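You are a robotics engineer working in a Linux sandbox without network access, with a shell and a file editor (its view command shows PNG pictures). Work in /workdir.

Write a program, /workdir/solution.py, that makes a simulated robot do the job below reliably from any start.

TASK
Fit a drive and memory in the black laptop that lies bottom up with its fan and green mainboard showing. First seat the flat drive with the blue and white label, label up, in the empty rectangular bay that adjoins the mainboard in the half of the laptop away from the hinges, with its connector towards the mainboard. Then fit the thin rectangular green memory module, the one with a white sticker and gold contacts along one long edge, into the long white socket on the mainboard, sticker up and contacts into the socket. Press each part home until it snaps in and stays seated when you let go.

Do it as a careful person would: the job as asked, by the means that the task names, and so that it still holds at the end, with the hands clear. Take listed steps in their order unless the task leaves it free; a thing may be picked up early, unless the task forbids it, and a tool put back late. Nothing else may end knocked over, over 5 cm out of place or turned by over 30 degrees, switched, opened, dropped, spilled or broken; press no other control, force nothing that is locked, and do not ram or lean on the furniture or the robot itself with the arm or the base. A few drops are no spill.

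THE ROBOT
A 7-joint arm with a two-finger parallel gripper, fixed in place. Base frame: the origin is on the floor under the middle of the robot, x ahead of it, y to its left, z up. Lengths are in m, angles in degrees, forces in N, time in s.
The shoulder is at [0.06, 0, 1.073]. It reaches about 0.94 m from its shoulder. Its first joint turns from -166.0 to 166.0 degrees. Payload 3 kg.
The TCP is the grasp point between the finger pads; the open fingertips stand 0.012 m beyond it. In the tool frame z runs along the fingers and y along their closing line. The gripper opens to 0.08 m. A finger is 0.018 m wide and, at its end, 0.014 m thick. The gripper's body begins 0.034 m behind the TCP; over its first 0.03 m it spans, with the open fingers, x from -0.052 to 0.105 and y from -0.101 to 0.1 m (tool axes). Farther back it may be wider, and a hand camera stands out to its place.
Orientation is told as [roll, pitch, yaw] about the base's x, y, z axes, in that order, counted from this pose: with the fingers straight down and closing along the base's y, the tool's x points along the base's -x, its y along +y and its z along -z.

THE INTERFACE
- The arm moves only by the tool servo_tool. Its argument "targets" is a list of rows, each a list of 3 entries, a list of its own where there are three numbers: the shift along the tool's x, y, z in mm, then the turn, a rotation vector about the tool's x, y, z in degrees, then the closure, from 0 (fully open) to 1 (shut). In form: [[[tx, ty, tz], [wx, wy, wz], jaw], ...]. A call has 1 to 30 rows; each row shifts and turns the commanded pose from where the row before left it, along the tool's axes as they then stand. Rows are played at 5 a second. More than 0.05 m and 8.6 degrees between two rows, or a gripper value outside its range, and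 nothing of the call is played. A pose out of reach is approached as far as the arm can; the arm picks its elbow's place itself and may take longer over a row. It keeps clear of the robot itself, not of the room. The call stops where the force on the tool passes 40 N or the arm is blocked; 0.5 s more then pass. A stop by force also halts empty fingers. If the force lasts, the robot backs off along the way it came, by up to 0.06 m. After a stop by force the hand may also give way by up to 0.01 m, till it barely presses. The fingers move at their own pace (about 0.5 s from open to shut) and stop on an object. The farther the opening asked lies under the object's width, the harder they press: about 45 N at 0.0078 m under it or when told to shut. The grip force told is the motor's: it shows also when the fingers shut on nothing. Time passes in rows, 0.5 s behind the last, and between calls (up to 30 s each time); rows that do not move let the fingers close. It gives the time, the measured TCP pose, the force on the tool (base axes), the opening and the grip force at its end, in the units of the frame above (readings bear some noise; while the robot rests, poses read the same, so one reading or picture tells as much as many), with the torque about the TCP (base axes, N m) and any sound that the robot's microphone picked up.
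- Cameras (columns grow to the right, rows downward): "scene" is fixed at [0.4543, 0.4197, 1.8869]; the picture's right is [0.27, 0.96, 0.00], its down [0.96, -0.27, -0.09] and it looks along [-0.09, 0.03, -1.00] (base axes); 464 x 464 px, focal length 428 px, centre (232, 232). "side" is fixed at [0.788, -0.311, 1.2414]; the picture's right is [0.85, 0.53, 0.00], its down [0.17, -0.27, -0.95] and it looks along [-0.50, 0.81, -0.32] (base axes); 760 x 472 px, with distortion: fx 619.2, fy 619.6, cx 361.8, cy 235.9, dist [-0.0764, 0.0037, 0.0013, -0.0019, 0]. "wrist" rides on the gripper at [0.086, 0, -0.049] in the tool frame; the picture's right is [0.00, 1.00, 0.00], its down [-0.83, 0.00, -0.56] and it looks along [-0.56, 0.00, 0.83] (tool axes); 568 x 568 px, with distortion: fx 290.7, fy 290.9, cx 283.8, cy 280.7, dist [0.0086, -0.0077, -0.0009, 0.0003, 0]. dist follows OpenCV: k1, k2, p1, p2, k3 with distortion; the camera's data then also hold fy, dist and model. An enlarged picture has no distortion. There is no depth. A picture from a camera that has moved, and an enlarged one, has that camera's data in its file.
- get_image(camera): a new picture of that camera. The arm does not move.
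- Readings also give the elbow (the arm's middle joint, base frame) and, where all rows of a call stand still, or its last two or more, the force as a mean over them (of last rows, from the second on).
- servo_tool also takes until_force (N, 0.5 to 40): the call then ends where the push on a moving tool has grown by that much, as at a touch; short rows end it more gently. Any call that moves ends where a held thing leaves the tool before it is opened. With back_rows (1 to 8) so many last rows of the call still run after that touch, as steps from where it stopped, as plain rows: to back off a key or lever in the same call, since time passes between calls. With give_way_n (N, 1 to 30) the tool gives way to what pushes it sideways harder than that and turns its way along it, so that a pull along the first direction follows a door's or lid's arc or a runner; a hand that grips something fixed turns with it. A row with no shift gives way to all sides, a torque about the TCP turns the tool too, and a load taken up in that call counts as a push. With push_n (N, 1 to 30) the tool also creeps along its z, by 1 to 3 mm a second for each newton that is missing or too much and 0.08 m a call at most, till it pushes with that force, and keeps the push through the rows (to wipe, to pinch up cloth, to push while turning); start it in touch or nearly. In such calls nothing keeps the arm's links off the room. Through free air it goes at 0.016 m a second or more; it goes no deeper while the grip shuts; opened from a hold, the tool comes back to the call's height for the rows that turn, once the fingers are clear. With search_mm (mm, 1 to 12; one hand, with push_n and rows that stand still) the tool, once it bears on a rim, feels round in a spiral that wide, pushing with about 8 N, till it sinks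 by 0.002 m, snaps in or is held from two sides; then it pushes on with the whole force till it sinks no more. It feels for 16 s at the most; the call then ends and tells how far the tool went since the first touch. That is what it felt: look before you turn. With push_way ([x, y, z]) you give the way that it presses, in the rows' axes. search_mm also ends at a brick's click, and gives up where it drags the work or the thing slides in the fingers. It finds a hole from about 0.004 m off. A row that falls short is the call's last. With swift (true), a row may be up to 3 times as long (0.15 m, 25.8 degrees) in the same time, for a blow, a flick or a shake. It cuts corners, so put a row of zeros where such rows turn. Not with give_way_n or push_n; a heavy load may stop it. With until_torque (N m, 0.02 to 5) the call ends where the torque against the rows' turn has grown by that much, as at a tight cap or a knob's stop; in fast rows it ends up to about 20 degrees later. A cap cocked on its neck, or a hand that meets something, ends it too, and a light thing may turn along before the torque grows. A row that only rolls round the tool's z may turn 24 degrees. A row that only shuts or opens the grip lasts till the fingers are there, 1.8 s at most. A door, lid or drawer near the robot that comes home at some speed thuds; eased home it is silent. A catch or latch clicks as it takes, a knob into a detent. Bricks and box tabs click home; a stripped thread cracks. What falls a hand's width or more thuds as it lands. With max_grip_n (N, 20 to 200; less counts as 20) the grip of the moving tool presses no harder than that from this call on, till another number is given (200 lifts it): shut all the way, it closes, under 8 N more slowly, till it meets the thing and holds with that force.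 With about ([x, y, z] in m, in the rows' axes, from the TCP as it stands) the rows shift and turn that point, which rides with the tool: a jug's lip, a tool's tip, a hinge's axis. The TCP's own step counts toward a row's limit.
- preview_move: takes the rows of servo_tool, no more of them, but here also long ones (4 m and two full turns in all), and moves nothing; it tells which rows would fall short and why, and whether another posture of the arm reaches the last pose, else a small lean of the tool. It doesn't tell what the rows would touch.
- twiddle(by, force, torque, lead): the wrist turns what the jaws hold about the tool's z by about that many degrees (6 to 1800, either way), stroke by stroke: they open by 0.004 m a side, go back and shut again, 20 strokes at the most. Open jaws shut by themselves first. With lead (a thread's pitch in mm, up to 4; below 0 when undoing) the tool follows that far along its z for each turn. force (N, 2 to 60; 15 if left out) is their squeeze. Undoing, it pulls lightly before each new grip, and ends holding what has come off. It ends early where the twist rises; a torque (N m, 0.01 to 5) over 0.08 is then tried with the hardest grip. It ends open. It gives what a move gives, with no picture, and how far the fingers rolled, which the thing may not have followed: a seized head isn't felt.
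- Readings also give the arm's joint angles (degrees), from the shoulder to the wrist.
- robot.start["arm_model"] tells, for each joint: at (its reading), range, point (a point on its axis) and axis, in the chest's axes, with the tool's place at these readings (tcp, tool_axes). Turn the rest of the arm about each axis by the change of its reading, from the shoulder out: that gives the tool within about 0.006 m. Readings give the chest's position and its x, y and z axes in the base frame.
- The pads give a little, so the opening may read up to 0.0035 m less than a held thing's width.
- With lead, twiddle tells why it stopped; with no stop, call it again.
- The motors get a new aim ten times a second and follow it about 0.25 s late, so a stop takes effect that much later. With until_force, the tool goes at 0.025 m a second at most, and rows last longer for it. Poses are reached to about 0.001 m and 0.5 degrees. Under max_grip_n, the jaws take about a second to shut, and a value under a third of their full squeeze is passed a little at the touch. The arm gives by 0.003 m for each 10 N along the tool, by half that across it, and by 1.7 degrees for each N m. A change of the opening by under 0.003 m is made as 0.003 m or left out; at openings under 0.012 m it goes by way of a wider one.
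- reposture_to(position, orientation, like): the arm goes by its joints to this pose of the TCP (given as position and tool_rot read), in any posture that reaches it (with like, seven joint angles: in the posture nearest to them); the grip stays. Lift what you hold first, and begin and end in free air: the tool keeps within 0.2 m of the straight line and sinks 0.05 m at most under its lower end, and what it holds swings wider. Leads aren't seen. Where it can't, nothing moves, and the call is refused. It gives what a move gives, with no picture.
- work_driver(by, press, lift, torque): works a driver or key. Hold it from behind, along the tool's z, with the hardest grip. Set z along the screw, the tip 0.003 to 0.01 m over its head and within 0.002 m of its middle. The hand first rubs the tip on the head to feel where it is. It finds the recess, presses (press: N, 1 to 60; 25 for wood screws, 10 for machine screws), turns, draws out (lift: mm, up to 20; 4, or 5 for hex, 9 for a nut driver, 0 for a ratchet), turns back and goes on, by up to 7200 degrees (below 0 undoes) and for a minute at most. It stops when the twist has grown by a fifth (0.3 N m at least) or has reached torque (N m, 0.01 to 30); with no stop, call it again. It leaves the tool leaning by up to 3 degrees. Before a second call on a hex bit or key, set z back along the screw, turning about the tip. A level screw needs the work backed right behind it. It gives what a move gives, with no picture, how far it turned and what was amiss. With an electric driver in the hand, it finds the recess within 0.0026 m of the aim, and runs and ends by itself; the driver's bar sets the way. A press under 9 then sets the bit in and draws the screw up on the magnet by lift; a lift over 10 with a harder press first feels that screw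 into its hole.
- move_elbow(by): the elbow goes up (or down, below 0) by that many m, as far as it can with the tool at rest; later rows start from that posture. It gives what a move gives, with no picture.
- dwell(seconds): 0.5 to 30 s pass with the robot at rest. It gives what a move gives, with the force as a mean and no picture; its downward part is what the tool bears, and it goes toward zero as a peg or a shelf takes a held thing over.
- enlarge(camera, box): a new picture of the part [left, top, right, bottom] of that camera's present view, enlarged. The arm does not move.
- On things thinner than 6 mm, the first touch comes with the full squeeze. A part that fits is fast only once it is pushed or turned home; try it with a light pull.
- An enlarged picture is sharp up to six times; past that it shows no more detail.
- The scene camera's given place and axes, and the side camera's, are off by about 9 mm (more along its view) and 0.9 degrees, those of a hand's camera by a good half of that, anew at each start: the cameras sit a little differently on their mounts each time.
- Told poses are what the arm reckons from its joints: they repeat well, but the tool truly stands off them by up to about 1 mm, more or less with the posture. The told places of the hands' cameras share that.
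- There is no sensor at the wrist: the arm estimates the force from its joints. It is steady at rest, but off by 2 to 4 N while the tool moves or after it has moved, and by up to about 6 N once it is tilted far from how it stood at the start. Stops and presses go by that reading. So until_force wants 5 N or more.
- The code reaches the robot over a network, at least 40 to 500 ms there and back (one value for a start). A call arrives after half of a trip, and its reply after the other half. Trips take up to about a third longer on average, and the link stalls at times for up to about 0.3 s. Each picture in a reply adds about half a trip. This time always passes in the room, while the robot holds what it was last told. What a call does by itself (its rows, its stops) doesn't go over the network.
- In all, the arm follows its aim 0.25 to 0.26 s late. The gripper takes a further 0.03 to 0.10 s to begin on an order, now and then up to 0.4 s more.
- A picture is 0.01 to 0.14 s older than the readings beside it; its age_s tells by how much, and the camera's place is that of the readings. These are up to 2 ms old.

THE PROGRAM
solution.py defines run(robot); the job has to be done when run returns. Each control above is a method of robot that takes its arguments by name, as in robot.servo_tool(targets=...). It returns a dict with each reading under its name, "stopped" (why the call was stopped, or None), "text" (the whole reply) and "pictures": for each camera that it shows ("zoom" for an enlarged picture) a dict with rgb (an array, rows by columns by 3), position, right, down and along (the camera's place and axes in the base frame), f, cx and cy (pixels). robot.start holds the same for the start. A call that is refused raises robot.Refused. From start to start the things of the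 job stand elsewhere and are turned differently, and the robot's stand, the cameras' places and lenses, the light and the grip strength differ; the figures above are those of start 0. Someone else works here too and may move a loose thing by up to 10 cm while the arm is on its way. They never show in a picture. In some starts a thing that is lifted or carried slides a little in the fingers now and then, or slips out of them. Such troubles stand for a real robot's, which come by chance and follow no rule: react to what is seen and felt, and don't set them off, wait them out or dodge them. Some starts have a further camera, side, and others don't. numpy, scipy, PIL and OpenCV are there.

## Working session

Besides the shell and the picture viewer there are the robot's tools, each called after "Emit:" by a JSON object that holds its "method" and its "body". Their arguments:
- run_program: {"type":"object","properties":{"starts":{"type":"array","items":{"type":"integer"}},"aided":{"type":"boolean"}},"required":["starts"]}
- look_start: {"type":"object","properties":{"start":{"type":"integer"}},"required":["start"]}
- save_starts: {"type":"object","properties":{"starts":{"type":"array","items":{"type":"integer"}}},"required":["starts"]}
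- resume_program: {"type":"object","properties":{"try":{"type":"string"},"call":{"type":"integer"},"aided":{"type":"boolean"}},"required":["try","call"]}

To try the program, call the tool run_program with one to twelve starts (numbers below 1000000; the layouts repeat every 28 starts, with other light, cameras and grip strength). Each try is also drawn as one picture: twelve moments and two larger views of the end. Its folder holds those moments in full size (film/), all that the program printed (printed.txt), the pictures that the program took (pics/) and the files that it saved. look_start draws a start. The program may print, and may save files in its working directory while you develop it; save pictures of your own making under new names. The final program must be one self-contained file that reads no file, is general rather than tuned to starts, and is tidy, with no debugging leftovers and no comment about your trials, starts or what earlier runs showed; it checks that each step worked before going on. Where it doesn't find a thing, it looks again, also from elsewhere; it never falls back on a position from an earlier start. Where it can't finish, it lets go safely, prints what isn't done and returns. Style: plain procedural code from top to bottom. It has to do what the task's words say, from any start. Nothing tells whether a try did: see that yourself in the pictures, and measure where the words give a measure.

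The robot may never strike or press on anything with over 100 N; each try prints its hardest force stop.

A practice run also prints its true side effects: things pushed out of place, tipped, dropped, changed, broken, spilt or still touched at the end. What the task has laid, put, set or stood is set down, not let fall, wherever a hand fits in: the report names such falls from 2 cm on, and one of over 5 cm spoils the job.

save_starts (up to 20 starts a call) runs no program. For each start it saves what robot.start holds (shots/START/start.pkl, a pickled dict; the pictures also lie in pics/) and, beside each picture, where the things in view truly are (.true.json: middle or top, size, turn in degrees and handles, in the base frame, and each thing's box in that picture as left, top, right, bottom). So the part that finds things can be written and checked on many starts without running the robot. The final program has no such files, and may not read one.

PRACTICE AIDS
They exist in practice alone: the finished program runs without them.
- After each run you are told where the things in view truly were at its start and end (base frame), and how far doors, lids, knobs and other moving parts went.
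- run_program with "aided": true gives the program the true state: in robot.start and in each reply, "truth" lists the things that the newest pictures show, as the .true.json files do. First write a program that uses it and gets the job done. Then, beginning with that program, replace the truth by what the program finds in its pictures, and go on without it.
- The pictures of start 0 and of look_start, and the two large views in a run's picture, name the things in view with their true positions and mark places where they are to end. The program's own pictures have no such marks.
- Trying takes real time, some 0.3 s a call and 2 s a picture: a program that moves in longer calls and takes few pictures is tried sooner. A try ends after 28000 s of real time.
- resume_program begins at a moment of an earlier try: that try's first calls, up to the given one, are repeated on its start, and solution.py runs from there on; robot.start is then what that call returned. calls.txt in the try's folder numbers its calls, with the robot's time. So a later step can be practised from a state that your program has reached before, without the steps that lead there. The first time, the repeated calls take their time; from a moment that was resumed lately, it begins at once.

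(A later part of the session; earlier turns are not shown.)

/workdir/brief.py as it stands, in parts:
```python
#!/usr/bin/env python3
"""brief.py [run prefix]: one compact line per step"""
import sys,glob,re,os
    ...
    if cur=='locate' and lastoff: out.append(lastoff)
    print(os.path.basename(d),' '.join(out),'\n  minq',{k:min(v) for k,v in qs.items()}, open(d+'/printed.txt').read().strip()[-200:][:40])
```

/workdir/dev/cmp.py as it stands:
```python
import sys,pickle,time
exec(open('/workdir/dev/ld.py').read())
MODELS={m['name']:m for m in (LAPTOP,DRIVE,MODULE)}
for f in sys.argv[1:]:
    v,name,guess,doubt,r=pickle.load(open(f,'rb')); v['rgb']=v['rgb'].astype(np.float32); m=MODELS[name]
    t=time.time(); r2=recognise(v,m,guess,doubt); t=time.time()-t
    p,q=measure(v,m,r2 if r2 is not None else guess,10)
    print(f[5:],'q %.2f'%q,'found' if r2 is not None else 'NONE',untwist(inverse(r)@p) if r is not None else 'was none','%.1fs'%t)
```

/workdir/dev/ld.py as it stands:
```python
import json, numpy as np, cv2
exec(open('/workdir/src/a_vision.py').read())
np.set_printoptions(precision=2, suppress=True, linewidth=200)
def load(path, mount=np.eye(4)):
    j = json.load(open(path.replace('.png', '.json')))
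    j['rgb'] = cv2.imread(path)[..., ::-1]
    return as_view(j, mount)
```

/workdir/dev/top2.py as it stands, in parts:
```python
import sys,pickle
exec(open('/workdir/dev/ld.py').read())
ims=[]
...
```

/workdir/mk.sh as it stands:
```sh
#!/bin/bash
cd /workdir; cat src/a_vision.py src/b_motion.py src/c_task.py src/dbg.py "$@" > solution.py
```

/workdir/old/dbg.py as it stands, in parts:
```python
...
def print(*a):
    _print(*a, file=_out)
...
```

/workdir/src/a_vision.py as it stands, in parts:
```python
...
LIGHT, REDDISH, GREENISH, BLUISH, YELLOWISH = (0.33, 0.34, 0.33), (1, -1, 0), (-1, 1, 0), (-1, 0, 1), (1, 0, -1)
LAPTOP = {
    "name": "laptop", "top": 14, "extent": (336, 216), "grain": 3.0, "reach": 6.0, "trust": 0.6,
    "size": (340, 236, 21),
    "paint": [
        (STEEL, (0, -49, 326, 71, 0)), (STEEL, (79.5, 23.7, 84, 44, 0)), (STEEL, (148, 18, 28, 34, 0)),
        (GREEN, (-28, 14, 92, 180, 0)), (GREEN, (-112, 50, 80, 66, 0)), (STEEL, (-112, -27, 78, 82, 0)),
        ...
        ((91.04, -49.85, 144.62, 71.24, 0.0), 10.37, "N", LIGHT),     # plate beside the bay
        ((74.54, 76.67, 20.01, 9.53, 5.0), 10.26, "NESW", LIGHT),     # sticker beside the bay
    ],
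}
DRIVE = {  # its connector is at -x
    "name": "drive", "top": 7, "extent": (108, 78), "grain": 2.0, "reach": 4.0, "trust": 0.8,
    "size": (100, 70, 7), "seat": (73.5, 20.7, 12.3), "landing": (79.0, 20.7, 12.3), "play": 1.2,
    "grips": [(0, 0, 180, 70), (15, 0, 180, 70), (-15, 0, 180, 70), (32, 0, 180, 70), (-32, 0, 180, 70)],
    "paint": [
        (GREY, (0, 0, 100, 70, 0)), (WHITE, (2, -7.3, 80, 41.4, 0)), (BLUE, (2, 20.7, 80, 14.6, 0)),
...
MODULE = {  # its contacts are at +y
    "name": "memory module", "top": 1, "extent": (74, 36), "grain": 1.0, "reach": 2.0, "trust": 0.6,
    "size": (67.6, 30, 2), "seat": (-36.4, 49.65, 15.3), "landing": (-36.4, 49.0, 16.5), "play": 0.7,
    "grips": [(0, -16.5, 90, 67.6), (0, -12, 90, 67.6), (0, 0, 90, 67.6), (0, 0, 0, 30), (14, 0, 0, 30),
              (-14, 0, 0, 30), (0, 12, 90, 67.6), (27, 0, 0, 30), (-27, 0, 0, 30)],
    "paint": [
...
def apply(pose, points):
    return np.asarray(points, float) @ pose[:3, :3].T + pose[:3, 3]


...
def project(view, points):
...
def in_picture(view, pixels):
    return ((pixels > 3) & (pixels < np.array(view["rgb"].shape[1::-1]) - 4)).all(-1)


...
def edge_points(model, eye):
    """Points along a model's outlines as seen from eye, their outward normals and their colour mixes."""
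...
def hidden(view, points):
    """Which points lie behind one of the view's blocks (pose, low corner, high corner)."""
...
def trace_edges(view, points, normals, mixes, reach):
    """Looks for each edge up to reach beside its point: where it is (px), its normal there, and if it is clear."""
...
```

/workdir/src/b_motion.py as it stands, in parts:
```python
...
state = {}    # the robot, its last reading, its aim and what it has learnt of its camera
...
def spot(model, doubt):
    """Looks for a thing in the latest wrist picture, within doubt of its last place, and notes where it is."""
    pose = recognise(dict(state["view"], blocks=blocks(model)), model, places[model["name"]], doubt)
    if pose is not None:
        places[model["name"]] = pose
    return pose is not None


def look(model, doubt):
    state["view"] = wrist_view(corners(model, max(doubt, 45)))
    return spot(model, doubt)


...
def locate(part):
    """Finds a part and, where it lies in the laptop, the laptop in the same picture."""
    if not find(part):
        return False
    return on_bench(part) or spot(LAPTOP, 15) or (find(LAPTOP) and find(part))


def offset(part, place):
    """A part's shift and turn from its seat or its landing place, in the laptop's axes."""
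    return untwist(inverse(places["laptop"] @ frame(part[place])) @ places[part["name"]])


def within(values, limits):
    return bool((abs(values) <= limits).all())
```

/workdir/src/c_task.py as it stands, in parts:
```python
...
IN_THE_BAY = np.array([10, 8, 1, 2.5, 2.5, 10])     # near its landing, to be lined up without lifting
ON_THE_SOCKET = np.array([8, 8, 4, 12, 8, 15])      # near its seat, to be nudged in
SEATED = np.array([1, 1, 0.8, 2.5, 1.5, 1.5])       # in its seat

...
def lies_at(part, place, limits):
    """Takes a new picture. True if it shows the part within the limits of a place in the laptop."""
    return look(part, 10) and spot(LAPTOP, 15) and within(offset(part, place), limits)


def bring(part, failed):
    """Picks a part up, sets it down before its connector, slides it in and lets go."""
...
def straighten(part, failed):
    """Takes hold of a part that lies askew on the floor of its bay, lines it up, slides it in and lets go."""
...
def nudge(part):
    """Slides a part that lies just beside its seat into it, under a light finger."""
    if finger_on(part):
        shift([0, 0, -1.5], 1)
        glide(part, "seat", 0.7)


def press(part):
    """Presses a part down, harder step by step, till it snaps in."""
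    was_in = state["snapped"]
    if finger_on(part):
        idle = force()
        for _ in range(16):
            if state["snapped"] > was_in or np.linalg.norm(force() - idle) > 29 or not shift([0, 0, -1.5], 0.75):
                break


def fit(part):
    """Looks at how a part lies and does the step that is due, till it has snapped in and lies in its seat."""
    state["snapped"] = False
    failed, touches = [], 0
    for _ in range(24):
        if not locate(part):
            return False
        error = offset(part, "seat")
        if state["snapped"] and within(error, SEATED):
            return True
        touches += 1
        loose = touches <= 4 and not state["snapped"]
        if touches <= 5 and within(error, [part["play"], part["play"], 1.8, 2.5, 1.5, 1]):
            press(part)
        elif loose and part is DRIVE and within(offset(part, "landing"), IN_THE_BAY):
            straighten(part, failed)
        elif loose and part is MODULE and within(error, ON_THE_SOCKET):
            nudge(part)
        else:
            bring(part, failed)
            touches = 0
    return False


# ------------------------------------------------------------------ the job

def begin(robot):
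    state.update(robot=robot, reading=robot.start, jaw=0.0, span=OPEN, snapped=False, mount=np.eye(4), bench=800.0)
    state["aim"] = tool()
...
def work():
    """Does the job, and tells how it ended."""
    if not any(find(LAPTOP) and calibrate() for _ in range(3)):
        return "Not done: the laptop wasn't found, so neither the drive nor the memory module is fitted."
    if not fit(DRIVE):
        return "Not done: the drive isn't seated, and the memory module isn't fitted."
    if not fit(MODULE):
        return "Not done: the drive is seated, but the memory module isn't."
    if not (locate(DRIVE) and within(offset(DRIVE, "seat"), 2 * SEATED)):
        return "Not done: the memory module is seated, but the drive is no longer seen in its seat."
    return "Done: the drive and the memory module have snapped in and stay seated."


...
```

View /tmp/m.png

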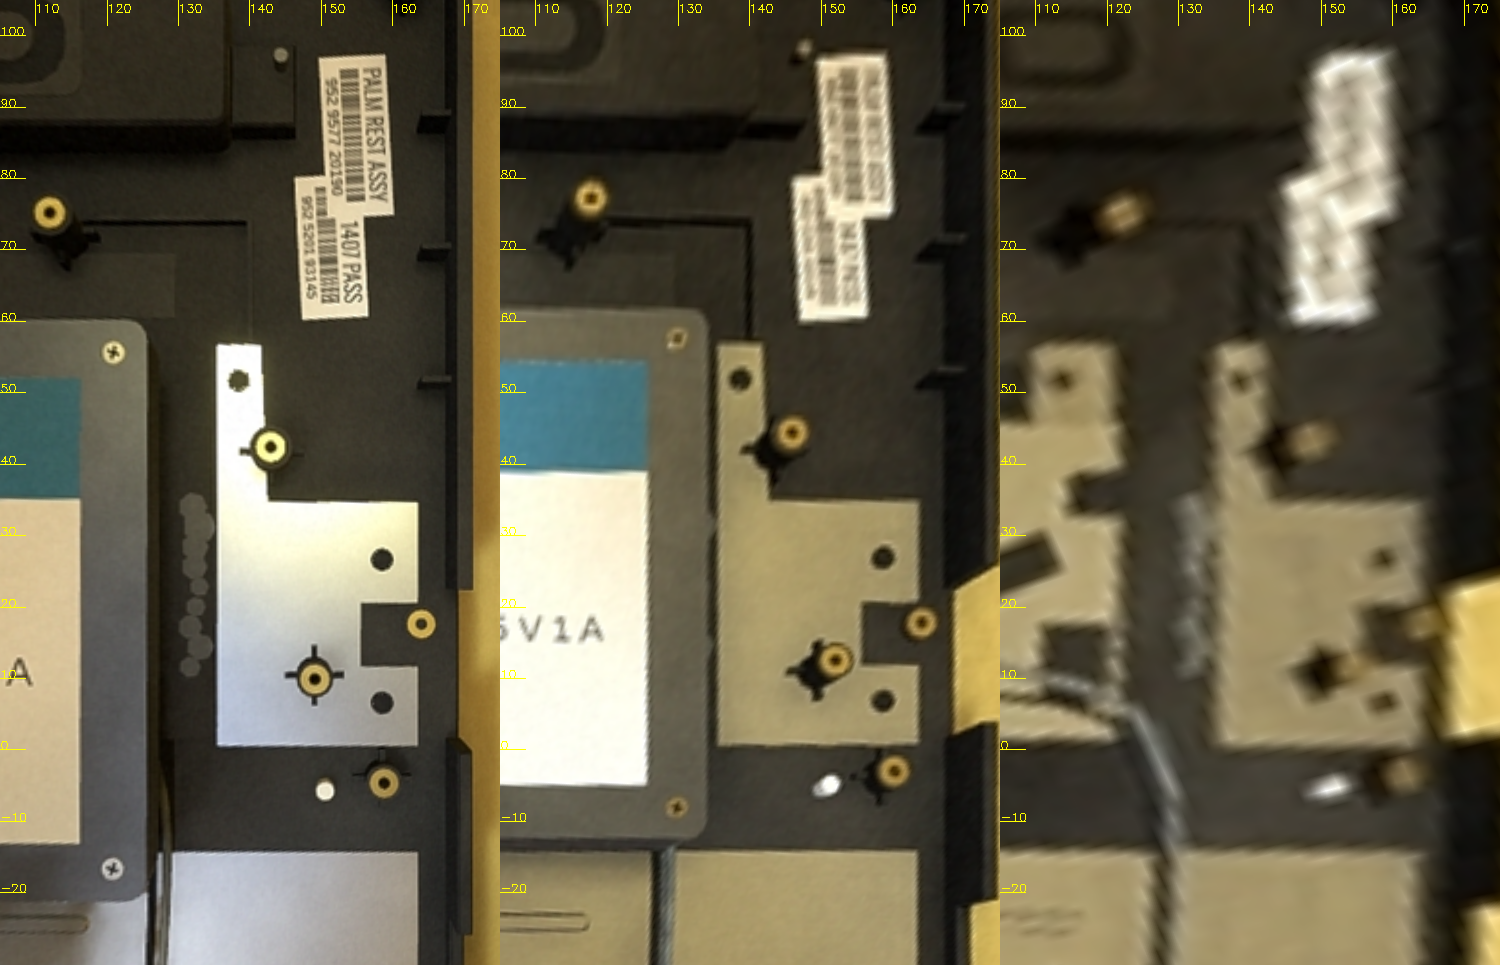

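```bash
cd /workdir && cat > dev/fit2.py <<'EOF'
import sys,pickle,glob
exec(open('/workdir/dev/ld.py').read())
V=[]
for f in glob.glob('runs/02[012]*/view*_lap.pkl'):
    v,name,guess,doubt,r=pickle.load(open(f,'rb'))
    if r is None: continue
    v['rgb']=v['rgb'].astype(np.float32)
    P=apply(r,[[150,20,10],[152,80,10],[25,22,16],[0,34,14],[75,77,10]])
    if in_picture(v,project(v,P)).all() and not hidden(v,P[[0,1,3,4]]).any() and ('start17' not in f or len(V)%6==0): V.append((v,r))
print(len(V))
for shape,h,sides in (((149.5,28.7,28,56,0),10.4,'SW'),((153,27.7,21,14,0),10.4,'NE'),((151.4,70.4,9.2,20,3),10.3,'SW'),((154.9,85.9,9.3,22.3,3),10.3,'NE'),((91.04,-49.85,144.62,71.24,0.0),10.37,'N')):
    x=np.array([shape[0],shape[1],shape[4],h])
    def pts(x): return edge_points({'edges':[((x[0],x[1],shape[2],shape[3],x[2]),x[3],sides,LIGHT)]},np.zeros(3))
    for it in range(2):
        p,n,m=pts(x); T=[trace_edges(v,apply(r,p),n@r[:3,:3].T,m,1.0) for v,r in V]
        def res(x):
            p=pts(x)[0]
            return np.concatenate([((project(v,apply(r,p))-f)*a).sum(1)*c for (v,r),(f,a,c) in zip(V,T)])
        s=least_squares(res,x,loss='cauchy',f_scale=0.4); x=s.x
    print(sides,x,np.median(abs(s.fun)))
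EOF
python3 dev/fit2.py
```

```text
115
SW [149.17  28.61  -0.01  10.74] 0.13027223184024622
NE [152.81  27.77  -0.03  10.71] 0.10325574449978918
SW [151.06  70.46   2.94  10.09] 0.18651087840641947
NE [154.8   86.25   2.93  10.6 ] 0.15137842626069625
N [133.6  -49.79  -0.03  10.39] 0.09102670331887719
```

```bash
cd /workdir && python3 - <<'EOF'
p='src/a_vision.py'; s=open(p).read()
s=s.replace('''"NESW", LIGHT),     # sticker beside the bay
''','''"NESW", LIGHT),     # sticker beside the bay
        ((149.17, 28.61, 28.0, 56.0, 0.0), 10.7, "SW", LIGHT),        # plate behind the bay
        ((152.81, 27.77, 21.0, 14.0, 0.0), 10.7, "NE", LIGHT),
        ((151.06, 70.46, 9.2, 20.0, 3.0), 10.3, "SW", LIGHT),         # stickers behind the bay
        ((154.8, 86.25, 9.3, 22.3, 3.0), 10.4, "NE", LIGHT),
''')
open(p,'w').write(s)
p='src/c_task.py'; s=open(p).read()
s=s.replace('''    return look(part, 10) and spot(LAPTOP, 15) and within(offset(part, place), limits)
''','''    seen = look(part, 10)
    spot(LAPTOP, 15)
    return seen and within(offset(part, place), limits)
''')
s=s.replace('''SEATED = np.array([1, 1, 0.8, 2.5, 1.5, 1.5])       # in its seat''','''SEATED = np.array([1.3, 1.3, 1.8, 5, 3, 1.5])       # in its seat, as well as one picture tells''')
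i=s.index('def fit(part):'); j=s.index('# ------------------------------------------------------------------ the job')
s=s[:i]+'''def fit(part):
    """Looks at how a part lies and does the step that is due, till it has snapped in and lies in its seat."""
    state["snapped"] = False
    failed, touches, pressed, refitted = [], 0, False, False
    for _ in range(30):
        if not locate(part):
            return False
        error = offset(part, "seat")
        if state["snapped"]:
            if refitted or within(error, SEATED):
                return within(error, 3 * SEATED)
            refitted = True    # it went in askew: it is taken out and fitted once more
        touches += 1
        loose = touches <= 4 and not state["snapped"]
        pressed = not pressed and not state["snapped"] and within(error, [part["play"], part["play"], 2.4, 4.5, 2.5, 1.2])
        if pressed:
            press(part)
        elif loose and part is DRIVE and within(offset(part, "landing"), IN_THE_BAY):
            straighten(part, failed)
        elif loose and part is MODULE and within(error, ON_THE_SOCKET):
            nudge(part)
        else:
            bring(part, failed)
            touches = 0
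    return False


'''+s[j:]
s=s.replace('''    was_in = state["snapped"]
''','').replace('state["snapped"] > was_in or','state["snapped"] or').replace('2 * SEATED','3 * SEATED')
open(p,'w').write(s)
p='brief.py'; s=open(p).read()
s=s.replace("    print(os.path.basename(d),' '.join(out),","    txt=' '.join(out); txt=re.sub(r' yaw \\S+ lean (\\d+) wt \\S+ \\S+ \\d+ \\d+',r'L\\1',txt); txt=re.sub(r'#\\d+ SNAP F\\[.*? (\\S+) ?\\]',r'SNAP\\1',txt); txt=txt.replace('calibrate@2 \\n','').replace(' CARRY FALSE','').replace('-0.0','0').replace('0.0','0').replace('(0,0,180,70)','').replace('(0,-16.5,90,67.6)','')\n    if len(txt)>1500: txt=txt[:1500]+'...'\n    print(os.path.basename(d),txt,").replace("[-200:][:40]","[-200:][:8]")
open(p,'w').write(s)
EOF
./mk.sh; OMP_NUM_THREADS=1 python3 dev/cmp.py runs/022_start17/view{47,58,108,110,179}_lap.pkl runs/022_start19/view*_lap.pkl runs/022_start22/view{2,3}*_lap.pkl
```

```text
022_start17/view47_lap.pkl q 1.00 found was none 0.0s
022_start17/view58_lap.pkl q 1.00 found was none 0.0s
022_start17/view108_lap.pkl q 1.00 found was none 0.0s
022_start17/view110_lap.pkl q 1.00 found was none 0.0s
022_start17/view179_lap.pkl q 1.00 found was none 0.0s
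022_start19/view101_lap.pkl q 0.97 found [ 0.1  -0.    0.07 -0.01  0.02  0.02] 0.0s
022_start19/view10_lap.pkl q 0.97 found [ 0.02  0.01  0.02  0.01 -0.03  0.02] 0.3s
022_start19/view22_lap.pkl q 0.97 found [ 0.11  0.01 -0.02 -0.06  0.07 -0.  ] 0.0s
022_start19/view24_lap.pkl q 0.85 found [ 0.08  0.02 -0.05  0.03  0.06  0.  ] 0.2s
022_start19/view27_lap.pkl q 0.72 found [ 0.02  0.02 -0.08  0.04  0.08 -0.  ] 0.5s
022_start19/view2_lap.pkl q 0.98 found [-0.04  0.04 -0.09  0.07 -0.05 -0.03] 0.3s
022_start19/view33_lap.pkl q 0.98 found [ 0.07  0.    0.04 -0.01  0.01  0.02] 0.1s
022_start19/view44_lap.pkl q 0.98 found [ 0.12 -0.    0.08 -0.02  0.02  0.02] 0.1s
022_start19/view4_lap.pkl q 0.97 found [ 0.01  0.    0.03  0.01 -0.05  0.01] 0.1s
022_start19/view58_lap.pkl q 0.89 found [ 0.    0.01 -0.02 -0.01  0.03  0.01] 0.0s
022_start19/view60_lap.pkl q 0.90 found [-0. -0.  0.  0.  0.  0.] 0.0s
022_start19/view62_lap.pkl q 0.93 found [ 0. -0. -0.  0. -0. -0.] 0.0s
022_start19/view64_lap.pkl q 0.90 found [-0.  0.  0. -0.  0.  0.] 0.0s
022_start19/view67_lap.pkl q 0.93 found [-0.  0. -0. -0.  0.  0.] 0.0s
022_start19/view6_lap.pkl q 0.98 found [ 0.16  0.01  0.19 -0.01 -0.02  0.02] 0.3s
022_start19/view72_lap.pkl q 0.95 found [ 0.  0.  0.  0. -0. -0.] 0.0s
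022_start19/view84_lap.pkl q 1.00 found [ 0.  0.  0.  0.  0. -0.] 0.0s
022_start19/view8_lap.pkl q 0.97 found [ 0.09  0.05  0.13  0.03 -0.03  0.02] 0.1s
022_start19/view99_lap.pkl q 1.00 found [-0. -0. -0. -0.  0.  0.] 0.0s
022_start22/view23_lap.pkl q 0.93 found [ 0.09  0.01  0.02 -0.01  0.02  0.01] 0.0s
022_start22/view25_lap.pkl q 1.00 found [-0.01  0.04 -0.16  0.17  0.11 -0.05] 0.0s
022_start22/view28_lap.pkl q 0.91 found [ 0.04  0.01 -0.09  0.13  0.15 -0.04] 0.0s
022_start22/view2_lap.pkl q 0.96 found [-0.01  0.01 -0.06  0.07 -0.01  0.01] 0.3s
022_start22/view34_lap.pkl q 0.98 found [ 0.12  0.    0.11 -0.01 -0.02  0.02] 0.1s
```

Emit:
{"method": "run_program", "body": {"starts": [0,2,17,9,10,15,21,24,26]}}

```text
start 0: the program ran to its end; ended at 282 s after 170 calls; force stops 1, the hardest at 40 N; side effects: none; picture: runs/023_start0/film.png
truly, at the start (base frame, m): opened laptop middle [0.578, 0.507, 0.814], turned -162.0 degrees; 480 GB drive middle [0.184, 0.566, 0.803], turned -45.0 degrees
truly, at the end (base frame, m): opened laptop middle [0.578, 0.507, 0.814], turned -162.0 degrees; 480 GB drive middle [0.513, 0.465, 0.815], turned -162.0 degrees; black aerial lead middle [0.484, 0.477, 0.811]; grey aerial lead middle [0.483, 0.471, 0.811]; laptop lid middle [0.58, 0.499, 0.803], turned to -0.0 degrees (shut 0.0, open 135.0); 8 GB memory module middle [0.627, 0.472, 0.816], turned -162.0 degrees; cooling fan middle [0.674, 0.573, 0.814], turned to 0.0 degrees (shut 0.0, open 360.0); clock battery plug middle [0.719, 0.473, 0.816], turned -162.0 degrees; clock battery lead middle [0.727, 0.488, 0.818]; clock battery middle [0.75, 0.508, 0.819], turned -162.0 degrees; wireless card middle [0.679, 0.328, 0.801], turned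 -33.0 degrees; usb board middle [0.373, 0.692, 0.803], turned 174.0 degrees; small screw middle [0.429, 0.735, 0.802], turned 85.0 degrees; power jack board middle [0.509, 0.774, 0.803], turned -113.0 degrees; small mainboard plug middle [0.787, 0.69, 0.801], turned -13.0 degrees; small screw middle [0.409, 0.792, 0.802], turned 155.0 degrees
truly, parts that move: laptop lid turns from 0 (shut) to 135 (open) degrees: -0 at the start, -0 to -0 on the way, -0 at the end; cooling fan turns from 0 (shut) to 360 (open) degrees: -0 at the start, -0 to -0 on the way, 0 at the end; middle top drawer slides from 0 (shut) to 340 (open) mm: 0 at the start, 0 to 0 on the way, 0 at the end; right top drawer slides from 0 (shut) to 340 (open) mm: 0 at the start, 0 to 0 on the way, 0 at the end
Done: the drive and the memory module have snapped in and stay seated.

start 2: the program ran to its end; ended at 207 s after 104 calls; force stops 0; side effects: none; picture: runs/023_start2/film.png
truly, at the start (base frame, m): opened laptop middle [0.563, 0.506, 0.814], turned 52.0 degrees; clock battery middle [0.421, 0.409, 0.819], turned 52.0 degrees; clock battery lead middle [0.428, 0.439, 0.818]; 8 GB memory module middle [0.424, 0.354, 0.801], turned -45.0 degrees; cooling fan middle [0.52, 0.398, 0.814], turned to -0.0 degrees (shut 0.0, open 360.0); 480 GB drive middle [0.255, 0.566, 0.803], turned -45.0 degrees; laptop lid middle [0.556, 0.512, 0.803], turned to -0.0 degrees (shut 0.0, open 135.0); usb board middle [0.444, 0.692, 0.803], turned 174.0 degrees; black aerial lead middle [0.624, 0.584, 0.811]; grey aerial lead middle [0.621, 0.589, 0.811]
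truly, at the end (base frame, m): opened laptop middle [0.563, 0.506, 0.814], turned 52.0 degrees; 480 GB drive middle [0.593, 0.577, 0.815], turned 52.0 degrees; grey aerial lead middle [0.621, 0.589, 0.811]; black aerial lead middle [0.624, 0.584, 0.811]; laptop lid middle [0.556, 0.512, 0.803], turned to -0.0 degrees (shut 0.0, open 135.0); 8 GB memory module middle [0.502, 0.508, 0.816], turned 52.0 degrees; cooling fan middle [0.52, 0.398, 0.814], turned to -0.0 degrees (shut 0.0, open 360.0); small screw middle [0.5, 0.735, 0.802], turned 85.0 degrees; usb board middle [0.444, 0.692, 0.803], turned 174.0 degrees; power jack board middle [0.58, 0.774, 0.803], turned -113.0 degrees; clock battery middle [0.421, 0.409, 0.819], turned 52.0 degrees; small screw middle [0.48, 0.792, 0.802], turned 155.0 degrees; small screw middle [0.479, 0.818, 0.802], turned 125.0 degrees; wireless card middle [0.75, 0.328, 0.801], turned -33.0 degrees; small mainboard plug middle [0.858, 0.69, 0.801], turned -13.0 degrees; middle top drawer middle [0.538, 0.658, 0.623], slid to 0.0 (shut 0.0, open 0.34)
truly, parts that move: cooling fan turns from 0 (shut) to 360 (open) degrees: -0 at the start, -0 to -0 on the way, -0 at the end; laptop lid turns from 0 (shut) to 135 (open) degrees: -0 at the start, -0 to -0 on the way, -0 at the end; middle top drawer slides from 0 (shut) to 340 (open) mm: 0 at the start, 0 to 0 on the way, 0 at the end; middle second drawer slides from 0 (shut) to 340 (open) mm: 0 at the start, 0 to 0 on the way, 0 at the end
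Done: the drive and the memory module have snapped in and stay seated.

start 17: the program ran to its end; ended at 193 s after 92 calls; force stops 0; side effects: none; picture: runs/023_start17/film.png
truly, at the start (base frame, m): opened laptop middle [0.565, 0.51, 0.814], turned 23.0 degrees; 8 GB memory module middle [0.353, 0.354, 0.801], turned -45.0 degrees; cooling fan middle [0.475, 0.436, 0.814], turned to -0.0 degrees (shut 0.0, open 360.0); clock battery middle [0.394, 0.494, 0.819], turned 23.0 degrees; clock battery lead middle [0.414, 0.516, 0.818]; clock battery plug middle [0.421, 0.532, 0.816], turned 23.0 degrees; wireless card middle [0.679, 0.328, 0.801], turned -33.0 degrees; laptop lid middle [0.561, 0.518, 0.803], turned to -0.0 degrees (shut 0.0, open 135.0)
truly, at the end (base frame, m): opened laptop middle [0.565, 0.51, 0.814], turned 23.0 degrees; 480 GB drive middle [0.625, 0.557, 0.815], turned 23.0 degrees; black aerial lead middle [0.656, 0.548, 0.811]; grey aerial lead middle [0.656, 0.554, 0.811]; laptop lid middle [0.561, 0.518, 0.803], turned to -0.0 degrees (shut 0.0, open 135.0); 8 GB memory module middle [0.513, 0.541, 0.816], turned 23.0 degrees; cooling fan middle [0.475, 0.436, 0.814], turned to -0.0 degrees (shut 0.0, open 360.0); clock battery middle [0.394, 0.494, 0.819], turned 23.0 degrees; wireless card middle [0.679, 0.328, 0.801], turned -33.0 degrees; wide mainboard plug middle [0.815, 0.682, 0.801], turned -29.0 degrees; power jack board middle [0.509, 0.774, 0.803], turned -113.0 degrees; brown cloth-wrapped lead middle [0.871, 0.639, 0.802]; usb board middle [0.373, 0.692, 0.803], turned 174.0 degrees; black power lead middle [0.862, 0.67, 0.802]; small jack board plug middle [0.902, 0.594, 0.801],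 turned -45.0 degrees; red tester screwdriver middle [0.84, 0.363, 0.811], turned -78.0 degrees
truly, parts that move: cooling fan turns from 0 (shut) to 360 (open) degrees: -0 at the start, -0 to -0 on the way, -0 at the end; laptop lid turns from 0 (shut) to 135 (open) degrees: -0 at the start, -0 to -0 on the way, -0 at the end
Done: the drive and the memory module have snapped in and stay seated.

start 9: the program ran to its end; ended at 235 s after 126 calls; force stops 0; side effects: none; picture: runs/023_start9/film.png
truly, at the start (base frame, m): opened laptop middle [0.556, 0.564, 0.814], turned -167.0 degrees; 8 GB memory module middle [0.318, 0.389, 0.801], turned -45.0 degrees; 480 GB drive middle [0.148, 0.601, 0.803], turned -45.0 degrees; grey aerial lead middle [0.459, 0.535, 0.811]; black aerial lead middle [0.46, 0.541, 0.811]; usb board middle [0.338, 0.728, 0.803], turned 174.0 degrees
truly, at the end (base frame, m): opened laptop middle [0.556, 0.564, 0.814], turned -167.0 degrees; 480 GB drive middle [0.489, 0.527, 0.815], turned -167.0 degrees; black aerial lead middle [0.46, 0.541, 0.811]; grey aerial lead middle [0.459, 0.535, 0.811]; laptop lid middle [0.558, 0.556, 0.803], turned to -0.0 degrees (shut 0.0, open 135.0); 8 GB memory module middle [0.603, 0.525, 0.816], turned -167.0 degrees; cooling fan middle [0.657, 0.622, 0.814], turned to 0.0 degrees (shut 0.0, open 360.0); clock battery plug middle [0.695, 0.519, 0.816], turned -167.0 degrees; clock battery lead middle [0.704, 0.533, 0.818]; clock battery middle [0.728, 0.551, 0.819], turned -167.0 degrees; wireless card middle [0.643, 0.364, 0.801], turned -33.0 degrees; small screw middle [0.394, 0.771, 0.802], turned 85.0 degrees; usb board middle [0.338, 0.728, 0.803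], turned 174.0 degrees; power jack board middle [0.474, 0.81, 0.803], turned -113.0 degrees; small screw middle [0.373, 0.828, 0.802], turned 155.0 degrees; wide mainboard plug middle [0.78, 0.718, 0.801], turned -29.0 degrees
truly, parts that move: laptop lid turns from 0 (shut) to 135 (open) degrees: -0 at the start, -0 to -0 on the way, -0 at the end; cooling fan turns from 0 (shut) to 360 (open) degrees: -0 at the start, -0 to -0 on the way, 0 at the end; old laptop lid turns from 0 (shut) to 130 (open) degrees: -0 at the start, -0 to -0 on the way, -0 at the end; right top drawer slides from 0 (shut) to 340 (open) mm: 0 at the start, 0 to 0 on the way, 0 at the end
Done: the drive and the memory module have snapped in and stay seated.

start 10: the program ran to its end; ended at 183 s after 90 calls; force stops 0; side effects: none; picture: runs/023_start10/film.png
truly, at the start (base frame, m): opened laptop middle [0.532, 0.402, 0.814], turned 50.0 degrees; cooling fan middle [0.485, 0.295, 0.814], turned to -0.0 degrees (shut 0.0, open 360.0); clock battery middle [0.386, 0.31, 0.819], turned 50.0 degrees; 8 GB memory module middle [0.318, 0.318, 0.801], turned -45.0 degrees; wireless card middle [0.643, 0.293, 0.801], turned -33.0 degrees; laptop lid middle [0.525, 0.407, 0.803], turned to -0.0 degrees (shut 0.0, open 135.0); black aerial lead middle [0.596, 0.477, 0.811]; grey aerial lead middle [0.593, 0.482, 0.811]
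truly, at the end (base frame, m): opened laptop middle [0.532, 0.402, 0.814], turned 50.0 degrees; 480 GB drive middle [0.564, 0.471, 0.815], turned 50.0 degrees; grey aerial lead middle [0.593, 0.483, 0.811]; black aerial lead middle [0.596, 0.477, 0.811]; laptop lid middle [0.525, 0.407, 0.803], turned to -0.0 degrees (shut 0.0, open 135.0); 8 GB memory module middle [0.471, 0.406, 0.816], turned 50.0 degrees; wireless card middle [0.643, 0.293, 0.801], turned -33.0 degrees; cooling fan middle [0.485, 0.295, 0.814], turned to -0.0 degrees (shut 0.0, open 360.0); wide mainboard plug middle [0.78, 0.647, 0.801], turned -29.0 degrees; clock battery middle [0.386, 0.31, 0.819], turned 50.0 degrees; power jack board middle [0.474, 0.739, 0.803], turned -113.0 degrees; brown cloth-wrapped lead middle [0.836, 0.603, 0.802]; black power lead middle [0.827, 0.635, 0.802]; small jack board plug middle [0.867, 0.558, 0.801], turned -45.0 degrees; red tester screwdriver middle [0.805, 0.327, 0.811], turned -78.0 degrees; usb board middle [0.338, 0.657, 0.803], turned 174.0 degrees
truly, parts that move: cooling fan turns from 0 (shut) to 360 (open) degrees: -0 at the start, -0 to -0 on the way, -0 at the end; laptop lid turns from 0 (shut) to 135 (open) degrees: -0 at the start, -0 to -0 on the way, -0 at the end; right top drawer slides from 0 (shut) to 340 (open) mm: 0 at the start, 0 to 0 on the way, 0 at the end
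Done: the drive and the memory module have snapped in and stay seated.

start 15: the program ran to its end; ended at 164 s after 89 calls; force stops 0; side effects: none; picture: runs/023_start15/film.png
truly, at the start (base frame, m): opened laptop middle [0.474, 0.531, 0.814], turned -141.0 degrees; 8 GB memory module middle [0.318, 0.389, 0.801], turned -45.0 degrees; grey aerial lead middle [0.399, 0.463, 0.811]; black aerial lead middle [0.397, 0.469, 0.811]; wireless card middle [0.643, 0.363, 0.801], turned -33.0 degrees; laptop lid middle [0.48, 0.524, 0.803], turned to -0.0 degrees (shut 0.0, open 135.0)
truly, at the end (base frame, m): opened laptop middle [0.474, 0.531, 0.814], turned -141.0 degrees; 480 GB drive middle [0.428, 0.469, 0.815], turned -141.0 degrees; black aerial lead middle [0.397, 0.469, 0.811]; grey aerial lead middle [0.398, 0.463, 0.811]; laptop lid middle [0.479, 0.524, 0.803], turned to -0.0 degrees (shut 0.0, open 135.0); 8 GB memory module middle [0.532, 0.515, 0.816], turned -141.0 degrees; cooling fan middle [0.54, 0.626, 0.814], turned to 0.0 degrees (shut 0.0, open 360.0); clock battery plug middle [0.618, 0.549, 0.816], turned -141.0 degrees; clock battery lead middle [0.62, 0.566, 0.818]; clock battery middle [0.634, 0.593, 0.819], turned -141.0 degrees; wireless card middle [0.643, 0.363, 0.801], turned -33.0 degrees; usb board middle [0.338, 0.728, 0.803], turned 174.0 degrees; small screw middle [0.394, 0.771, 0.802], turned 85.0 degrees; power jack board middle [0.474, 0.81, 0.803], turned -113.0 degrees; small screw middle [0.374, 0.827, 0.802], turned 155.0 degrees; small screw middle [0.373, 0.853, 0.802], turned 125.0 degrees
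truly, parts that move: laptop lid turns from 0 (shut) to 135 (open) degrees: -0 at the start, -0 to -0 on the way, -0 at the end; cooling fan turns from 0 (shut) to 360 (open) degrees: -0 at the start, -0 to -0 on the way, 0 at the end; right top drawer slides from 0 (shut) to 340 (open) mm: 0 at the start, 0 to 0 on the way, 0 at the end
Done: the drive and the memory module have snapped in and stay seated.

start 21: the program ran to its end; ended at 250 s after 132 calls; force stops 0; side effects: none; picture: runs/023_start21/film.png
truly, at the start (base frame, m): opened laptop middle [0.585, 0.52, 0.814], turned -102.0 degrees; 480 GB drive middle [0.148, 0.53, 0.803], turned -45.0 degrees; 8 GB memory module middle [0.318, 0.318, 0.801], turned -45.0 degrees; usb board middle [0.338, 0.657, 0.803], turned 174.0 degrees
truly, at the end (base frame, m): opened laptop middle [0.585, 0.522, 0.814], turned -101.0 degrees; 480 GB drive middle [0.59, 0.445, 0.815], turned -101.0 degrees; grey aerial lead middle [0.57, 0.421, 0.811]; black aerial lead middle [0.566, 0.425, 0.811]; laptop lid middle [0.594, 0.52, 0.803], turned to -0.0 degrees (shut 0.0, open 135.0); 8 GB memory module middle [0.64, 0.547, 0.816], turned -101.0 degrees; cooling fan middle [0.575, 0.638, 0.814], turned to -0.0 degrees (shut 0.0, open 360.0); wireless card middle [0.643, 0.293, 0.801], turned -33.0 degrees; clock battery plug middle [0.685, 0.628, 0.816], turned -101.0 degrees; clock battery lead middle [0.675, 0.642, 0.818]; clock battery middle [0.669, 0.672, 0.819], turned -101.0 degrees; wide mainboard plug middle [0.78, 0.647, 0.801], turned -29.0 degrees; red tester screwdriver middle [0.805, 0.327, 0.811], turned -78.0 degrees; brown cloth-wrapped lead middle [0.835,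 0.603, 0.802]; small jack board plug middle [0.867, 0.558, 0.801], turned -45.0 degrees; black power lead middle [0.827, 0.635, 0.802]
truly, parts that move: laptop lid turns from 0 (shut) to 135 (open) degrees: -0 at the start, -0 to -0 on the way, -0 at the end; cooling fan turns from 0 (shut) to 360 (open) degrees: -0 at the start, -0 to -0 on the way, -0 at the end; right top drawer slides from 0 (shut) to 340 (open) mm: 0 at the start, 0 to 0 on the way, 0 at the end
Done: the drive and the memory module have snapped in and stay seated.

start 24: the program ran to its end; ended at 323 s after 171 calls; force stops 0; side effects: none; picture: runs/023_start24/film.png
truly, at the start (base frame, m): opened laptop middle [0.537, 0.457, 0.814], turned -129.0 degrees; black aerial lead middle [0.475, 0.38, 0.811]; grey aerial lead middle [0.478, 0.375, 0.811]; 8 GB memory module middle [0.389, 0.318, 0.801], turned -45.0 degrees; laptop lid middle [0.544, 0.451, 0.803], turned to -0.0 degrees (shut 0.0, open 135.0); 480 GB drive middle [0.219, 0.53, 0.803], turned -45.0 degrees; cooling fan middle [0.582, 0.564, 0.814], turned to -0.0 degrees (shut 0.0, open 360.0); usb board middle [0.409, 0.657, 0.803], turned 174.0 degrees; clock battery lead middle [0.673, 0.522, 0.818]; clock battery middle [0.681, 0.551, 0.819], turned -129.0 degrees; wireless card middle [0.714, 0.293, 0.801], turned -33.0 degrees; power jack board middle [0.545, 0.739, 0.803], turned -113.0 degrees
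truly, at the end (base frame, m): opened laptop middle [0.537, 0.457, 0.814], turned -129.0 degrees; 480 GB drive middle [0.506, 0.387, 0.815], turned -129.0 degrees; black aerial lead middle [0.475, 0.38, 0.811]; grey aerial lead middle [0.478, 0.375, 0.811]; laptop lid middle [0.544, 0.451, 0.803], turned to -0.0 degrees (shut 0.0, open 135.0); 8 GB memory module middle [0.598, 0.454, 0.816], turned -129.0 degrees; cooling fan middle [0.582, 0.564, 0.814], turned to 0.0 degrees (shut 0.0, open 360.0); clock battery middle [0.681, 0.551, 0.819], turned -129.0 degrees; wireless card middle [0.714, 0.293, 0.801], turned -33.0 degrees; usb board middle [0.409, 0.657, 0.803], turned 174.0 degrees; small screw middle [0.465, 0.7, 0.802], turned 85.0 degrees; power jack board middle [0.545, 0.739, 0.803], turned -113.0 degrees; red tester screwdriver middle [0.876, 0.327, 0.811], turned -78.0 degrees; middle top drawer middle [0.503, 0.623, 0.623], slid to 0.0 (shut 0.0, open 0.34); small mainboard plug middle [0.823, 0.655, 0.801], turned -13.0 degrees; wide mainboard plug middle [0.851, 0.647, 0.801], turned -29.0 degrees
truly, parts that move: laptop lid turns from 0 (shut) to 135 (open) degrees: -0 at the start, -0 to -0 on the way, -0 at the end; cooling fan turns from 0 (shut) to 360 (open) degrees: -0 at the start, -0 to -0 on the way, 0 at the end; middle top drawer slides from 0 (shut) to 340 (open) mm: 0 at the start, 0 to 0 on the way, 0 at the end; right top drawer slides from 0 (shut) to 340 (open) mm: 0 at the start, 0 to 0 on the way, 0 at the end
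Done: the drive and the memory module have snapped in and stay seated.

start 26: the program ran to its end; ended at 209 s after 99 calls; force stops 0; side effects: none; picture: runs/023_start26/film.png
truly, at the start (base frame, m): opened laptop middle [0.574, 0.47, 0.814], turned 56.0 degrees; clock battery lead middle [0.445, 0.392, 0.818]; clock battery middle [0.44, 0.362, 0.819], turned 56.0 degrees; 8 GB memory module middle [0.354, 0.354, 0.801], turned -45.0 degrees; cooling fan middle [0.54, 0.358, 0.814], turned to -0.0 degrees (shut 0.0, open 360.0); laptop lid middle [0.567, 0.474, 0.803], turned to -0.0 degrees (shut 0.0, open 135.0); 480 GB drive middle [0.184, 0.566, 0.803], turned -45.0 degrees; usb board middle [0.373, 0.692, 0.803], turned 174.0 degrees; grey aerial lead middle [0.626, 0.557, 0.811]; black aerial lead middle [0.629, 0.552, 0.811]; wireless card middle [0.679, 0.328, 0.801], turned -33.0 degrees
truly, at the end (base frame, m): opened laptop middle [0.574, 0.47, 0.814], turned 56.0 degrees; 480 GB drive middle [0.599, 0.542, 0.815], turned 57.0 degrees; grey aerial lead middle [0.626, 0.557, 0.811]; black aerial lead middle [0.629, 0.552, 0.811]; laptop lid middle [0.567, 0.474, 0.803], turned to -0.0 degrees (shut 0.0, open 135.0); 8 GB memory module middle [0.514, 0.467, 0.816], turned 57.0 degrees; cooling fan middle [0.54, 0.358, 0.814], turned to -0.0 degrees (shut 0.0, open 360.0); wireless card middle [0.679, 0.328, 0.801], turned -33.0 degrees; clock battery middle [0.44, 0.362, 0.819], turned 56.0 degrees; power jack board middle [0.509, 0.774, 0.803], turned -113.0 degrees; wide mainboard plug middle [0.816, 0.682, 0.801], turned -29.0 degrees; usb board middle [0.373, 0.692, 0.803], turned 174.0 degrees; brown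 cloth-wrapped lead middle [0.871, 0.638, 0.802]; black power lead middle [0.862, 0.67, 0.802]; small jack board plug middle [0.903, 0.593, 0.801], turned -45.0 degrees; wide usb board plug middle [0.923, 0.591, 0.801], turned -43.0 degrees
truly, parts that move: cooling fan turns from 0 (shut) to 360 (open) degrees: -0 at the start, -0 to -0 on the way, -0 at the end; laptop lid turns from 0 (shut) to 135 (open) degrees: -0 at the start, -0 to -0 on the way, -0 at the end; right top drawer slides from 0 (shut) to 340 (open) mm: 0 at the start, 0 to 0 on the way, 0 at the end
Done: the drive and the memory module have snapped in and stay seated.
```

```bash
cd /workdir && ./brief.py 023
```

```text
023_start0   DRIVE [282 -199 -12 -0.3 -0.2 117] grip L0 carry@20 MOVED3.7(#23) glide@30 [-0.2 0.1 0.2 -0.3 0 -0.4] press@37 SNAP21.5 [0.1 0 0.2 -0.3 0.1 -0.4] 
  MEMORY [297 27 -15 0.1 -1.7 117] grip L0 #57 STOP stopped in row 7: the force on the tool passed its limit at 40 N (the readings are from after the stop);  carry@60 #62 LOST [183 21 0.9 2.0 -1.9 76] grip L0 carry@73 #75 LOST [33 4.2 3.6 4.0 -4.4 28] grip L0 GRASP FALSE [34 4.2 3.5 3.6 -3.5 28] grip (0,-12,90,67.6)L0 GRASP FALSE [34 4.1 3.3 3.4 -3.5 28] grip (0,0,90,67.6)L0 carry@103 [-0.2 -0.3 1.7 1.3 0.2 0.1] press@124 [0.1 0.1 1.3 2.4 0.1 -0.1] nudge@142 glide@147 [0.2 -0.3 1.5 2.6 0 -0.2] press@153 #164 SNAP', 'STOPS SO FAR': '1, THE HARDEST AT 40 N F[ 8. 3.2 18.9] [0 -0.1 0.2 3.0 0 -0.2] [0.1 0 0.2 -0.3 0.1 -0.5] 
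  minq {'laptop': 0.93, 'drive': 1.0, 'memory': 0.86} Done: th
023_start2   DRIVE [-216 260 -12 -0.1 0.2 -97] grip L7 carry@19 #21 LOST [-207 251 -12 -0.1 0.2 -94] grip L7 carry@34 MOVED4.9(#37) glide@42 [-0.1 0 0.2 -0.3 0 0] press@48 SNAP16.2 [0.1 0 0.1 -0.2 -0.1 0] 
  MEMORY [-170 -33 -15 -0.3 -0.5 -97] grip L0 carry@71 NONE(memory #74 q0.54) glide@81 [0.2 0.2 1.0 -0.5 -0.3 -0.2] press@87 SNAP19. [0.4 0 -0.8 0.2 -0.6 -0.1] [0.1 0 0.1 -0.3 -0.1 0] 
  minq {'laptop': 0.93, 'drive': 1.0, 'memory': 0.87} Done: th
023_start9   DRIVE [314 -152 -12 -0.1 0 122] grip L0 carry@20 glide@30 [-0.4 0.2 0 0 0 -0.1] press@39 SNAP20.2 [0.1 0 0.1 -0.2 0.1 -0.1] 
  MEMORY [308 66 -15 0.2 -1.2 121] grip L0 carry@64 MOVED1.8(#67) [-0.3 -0.1 1.8 0.9 1.0 0.1] press@79 [0.1 -0.1 1.3 1.6 0 0.2] nudge@97 glide@102 [0 0.1 1.6 2.1 -0.2 0] press@109 SNAP14.8 [0.2 0 0.5 2.4 -0.3 0] [0.1 0 0.1 -0.2 0.1 -0.1] 
  minq {'laptop': 0.81, 'drive': 1.0, 'memory': 0.95} Done: th
023_start10   DRIVE [-223 356 -12 -0.1 0.2 -95] grip L0 carry@20 glide@32 [0.5 0.1 0.1 -0.3 0 -0.1] press@38 SNAP12.1 [0.2 0 0.1 -0.3 0 -0.1] 
  MEMORY [-166 60 -15 -0.9 0.2 -95] grip L0 carry@59 MOVED2.1(#62) [-0.2 0 1.3 0 0.7 0.1] press@74 SNAP15.1 [0.4 -0.1 -0.7 1.4 -0.4 0.1] [0.2 0 0 -0.3 -0.1 -0.1] 
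  minq {'laptop': 0.86, 'drive': 1.0, 'memory': 0.88} Done: th
023_start15   DRIVE [138 -278 -12 -0.1 0 96] grip L0 carry@19 glide@27 [0.1 -0.2 0 0 0 0.1] press@36 SNAP23.1 [0 0 0 0 0 0.1] 
  MEMORY [247 -35 -15 -0.3 -0.1 96] grip L0 carry@58 MOVED1.7(#61) [0 -0.1 1.6 -0.7 -0.4 -0.3] press@73 SNAP16.7 [-0.1 -0.1 -0.3 1.1 0.4 -0.3] [0 0 0 -0.1 0 0.1] 
  minq {'laptop': 0.74, 'drive': 1.0, 'memory': 0.8} Done: th
023_start17   DRIVE [-405 179 -12 -0.1 0 -68] grip L7 carry@19 glide@29 [-0.1 0.5 0.1 -0.1 0 0.1] press@38 SNAP10. [0.2 0 0.1 -0.1 -0.1 0] 
  MEMORY [-220 -111 -15 -1.1 -0.1 -68] grip L0 carry@59 glide@69 [0 0 1.2 -0.7 -0.1 0.1] press@75 SNAP19.2 [0.2 0 -0.3 -0.8 -0.3 -0.1] [0.2 0 0 0 0 0] 
  minq {'laptop': 0.94, 'drive': 1.0, 'memory': 0.89} Done: th
023_start21   DRIVE [4.3 -449 -12 -0.3 0 57] grip L0 carry@20 MOVED1.7(#23) glide@28 [-0.2 0 0.1 -0.1 -0.1 0.3] press@35 SNAP21.7 [0.1 0 0.2 -0.1 -0.1 0.2] 
  MEMORY [287 -269 -15 0.3 0.1 57] grip L7 GRASP FALSE [288 -268 -15 0.2 -1.0 56] grip (0,-12,90,67.6)L7 GRASP FALSE [290 -264 -15 0.1 -0.8 58] grip (0,0,90,67.6)L7 carry@83 #85 LOST NONE(memory #90 q0.26) MOVED98.7(#92) [135 -123 -2.9 -2.3 0.4 25] grip (0,0,90,67.6)L7 carry@101 NONE(memory #104 q0.40) NONE(memory #106 q0.34) NONE(memory #108 q0.41) NONE(memory #111 q0.59) LAPTOP#116[-2.1, 0.6, 0.4, 0.1, 0, 0.1] [0.2 -0.6 1.6 -0.3 -0.4 0] press@116 SNAP12.5 [0.2 -0.2 0.3 -0.4 -0.1 -0.1] [0.1 0 0.2 -0.1 -0.1 0.2] 
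  minq {'laptop': 0.87, 'drive': 1.0, 'memory': 0.89} Done: th
023_start24   DRIVE NONE(drive #12 q0.48) NONE(drive #16 q0.49) [70 -313 -12 -0.2 -0.2 84] grip L0 carry@29 #31 LOST MOVED55.0(#36) [58 -257 -12 -0.1 0 69] grip L0 carry@43 #45 LOST NONE(drive #50 q0.50) MOVED64.3(#52) NONE(laptop #54 q00) [38 -190 -3.6 8.0 -2.8 40] grip L0 carry@63 glide@73 [-0.3 -0.9 -0.1 0 0 -0.2] press@82 SNAP23. [0 0 0 0 -0.1 -0.2] 
  MEMORY NONE(memory #97 q00) NONE(memory #99 q0.11) [237 -77 -15 -0.5 -0.1 84] grip L0 carry@112 MOVED1.9(#115) [-0.4 -0.2 1.9 -0.1 0.8 0.1] press@125 [0.1 -0.3 1.1 0.6 0.1 0] nudge@142 glide@147 [-0.2 0.1 1.1 0.3 0.1 0] press@154 SNAP19.2 [-0.1 -0.1 -0.2 0.4 0.3 0] [0 0 0 0 -0.1 -0.2] 
  minq {'laptop': 0.7, 'drive': 0.81, 'memory': 0.83} Done: th
023_start26   DRIVE NONE(drive #12 q0.46) NONE(drive #14 q0.56) [-211 358 -12 -0.2 0.1 -101] grip L0 carry@26 glide@36 [0 -0.2 0 -0.3 -0.1 0.3] press@45 SNAP10.8 [0.2 0 -0.1 -0.1 -0.1 0.3] 
  MEMORY [-183 70 -15 -0.1 0 -101] grip L0 carry@66 MOVED3.0(#69) [-0.2 -0.1 1.6 -0.2 1.1 0.3] press@83 SNAP17.3 [0.2 -0.1 -0.2 0.8 0 0.2] [0.2 0 -0.1 -0.1 -0.1 0.3] 
  minq {'laptop': 0.77, 'drive': 1.0, 'memory': 0.82} Done: th
```

```bash
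cd /workdir && sed -n '/> grasp memory/,/> carry/p' runs/023_start0/log.txt | head -12 | cut -c1-260; grep -E "see drive.*q0.[89]" runs/023_start24/log.txt | cut -c1-100; f=$(grep -E "see drive.*q0.81" runs/023_start24/log.txt | head -1 | sed 's/.*#\([0-9]*\) .*/\1/'); python3 dev/vw.py /tmp/m.png 2 runs/023_start24/view${f}_dri.pkl runs/023_start24/view50_dri.pkl runs/023_start21/view106_mem.pkl runs/023_start2/view74_mem.pkl
```

```text
> grasp memory module @52
grip (0, -16.5, 90, 67.6) yaw -90 lean 0 wt 129 22 stretch 363 657 bench 798.7
 #53 t102 [272.2  82.5  41.7] [0.9, -0.9, -143.5] F [-0.3 -0.3  0.2] w76.0 g0 q4 144 q7 -136  
 #54 t105 [274.3  83.3  38.8] [0.8, -0.9, -135.0] F [0.8 0.2 0.1] w76.0 g0 q4 145 q7 -143  
see memory #55 q1.00 n1 [297.16  27.01 -14.84   0.72   0.42 117.34] z 799.2 moved 0.3
 #56 t107 [275.   83.9  15.2] [0.1, 0.4, -134.5] F [ 0.2 -0.2  0.1] w76.0 g0 q4 144 q7 -139  
 #57 t108 [275.3  83.7  12.3] [0.0, 0.3, -134.5] F [1.2 1.6 1.2] w75.9 g0 q4 144 q7 -139 STOP stopped in row 7: the force on the tool passed its limit at 40 N (the readings are from after the stop); the commanded pose is now the measured one {'stops so far': '
 #58 t110 [275.4  83.7  12.4] [0.0, 0.4, -134.5] F [-0.1  0.9  0.7] w76.0 g0 q4 144 q7 -139 touch {'stops so far': '1, the hardest at 40 N'}
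 #59 t111 [275.4  83.7  12.4] [0.1, 0.4, -134.5] F [-0.2  0.7  0.3] w76.0 g0 q4 144 q7 -138  {'stops so far': '1, the hardest at 40 N'}
 #60 t112 [275.3  83.7  12.4] [0.1, 0.4, -134.5] F [-0.3  0.6  0. ] w66.3 g45 q4 144 q7 -139  {'stops so far': '1, the hardest at 40 N'}
> carry memory module @60
> grasp memory module @67
see drive #14 q0.81 n93 [  6.49  12.14  -2.81 -15.1    0.31   0.02] z 810.1 moved 13.6
runs/023_start24/view14_dri.pkl q 0.81 found [  8.93   1.62  10.59 -13.76   0.22   0.91]
runs/023_start24/view50_dri.pkl q 0.06 NONE [ 2.54  0.63  5.84  2.99 -1.24 -2.84]
runs/023_start21/view106_mem.pkl q 0.34 NONE [-0.41 -1.52  0.81 -2.36  0.83 -0.43]
runs/023_start2/view74_mem.pkl q 0.54 NONE [-0.07 -0.5  -0.06 -2.85  0.15 -0.92]
```

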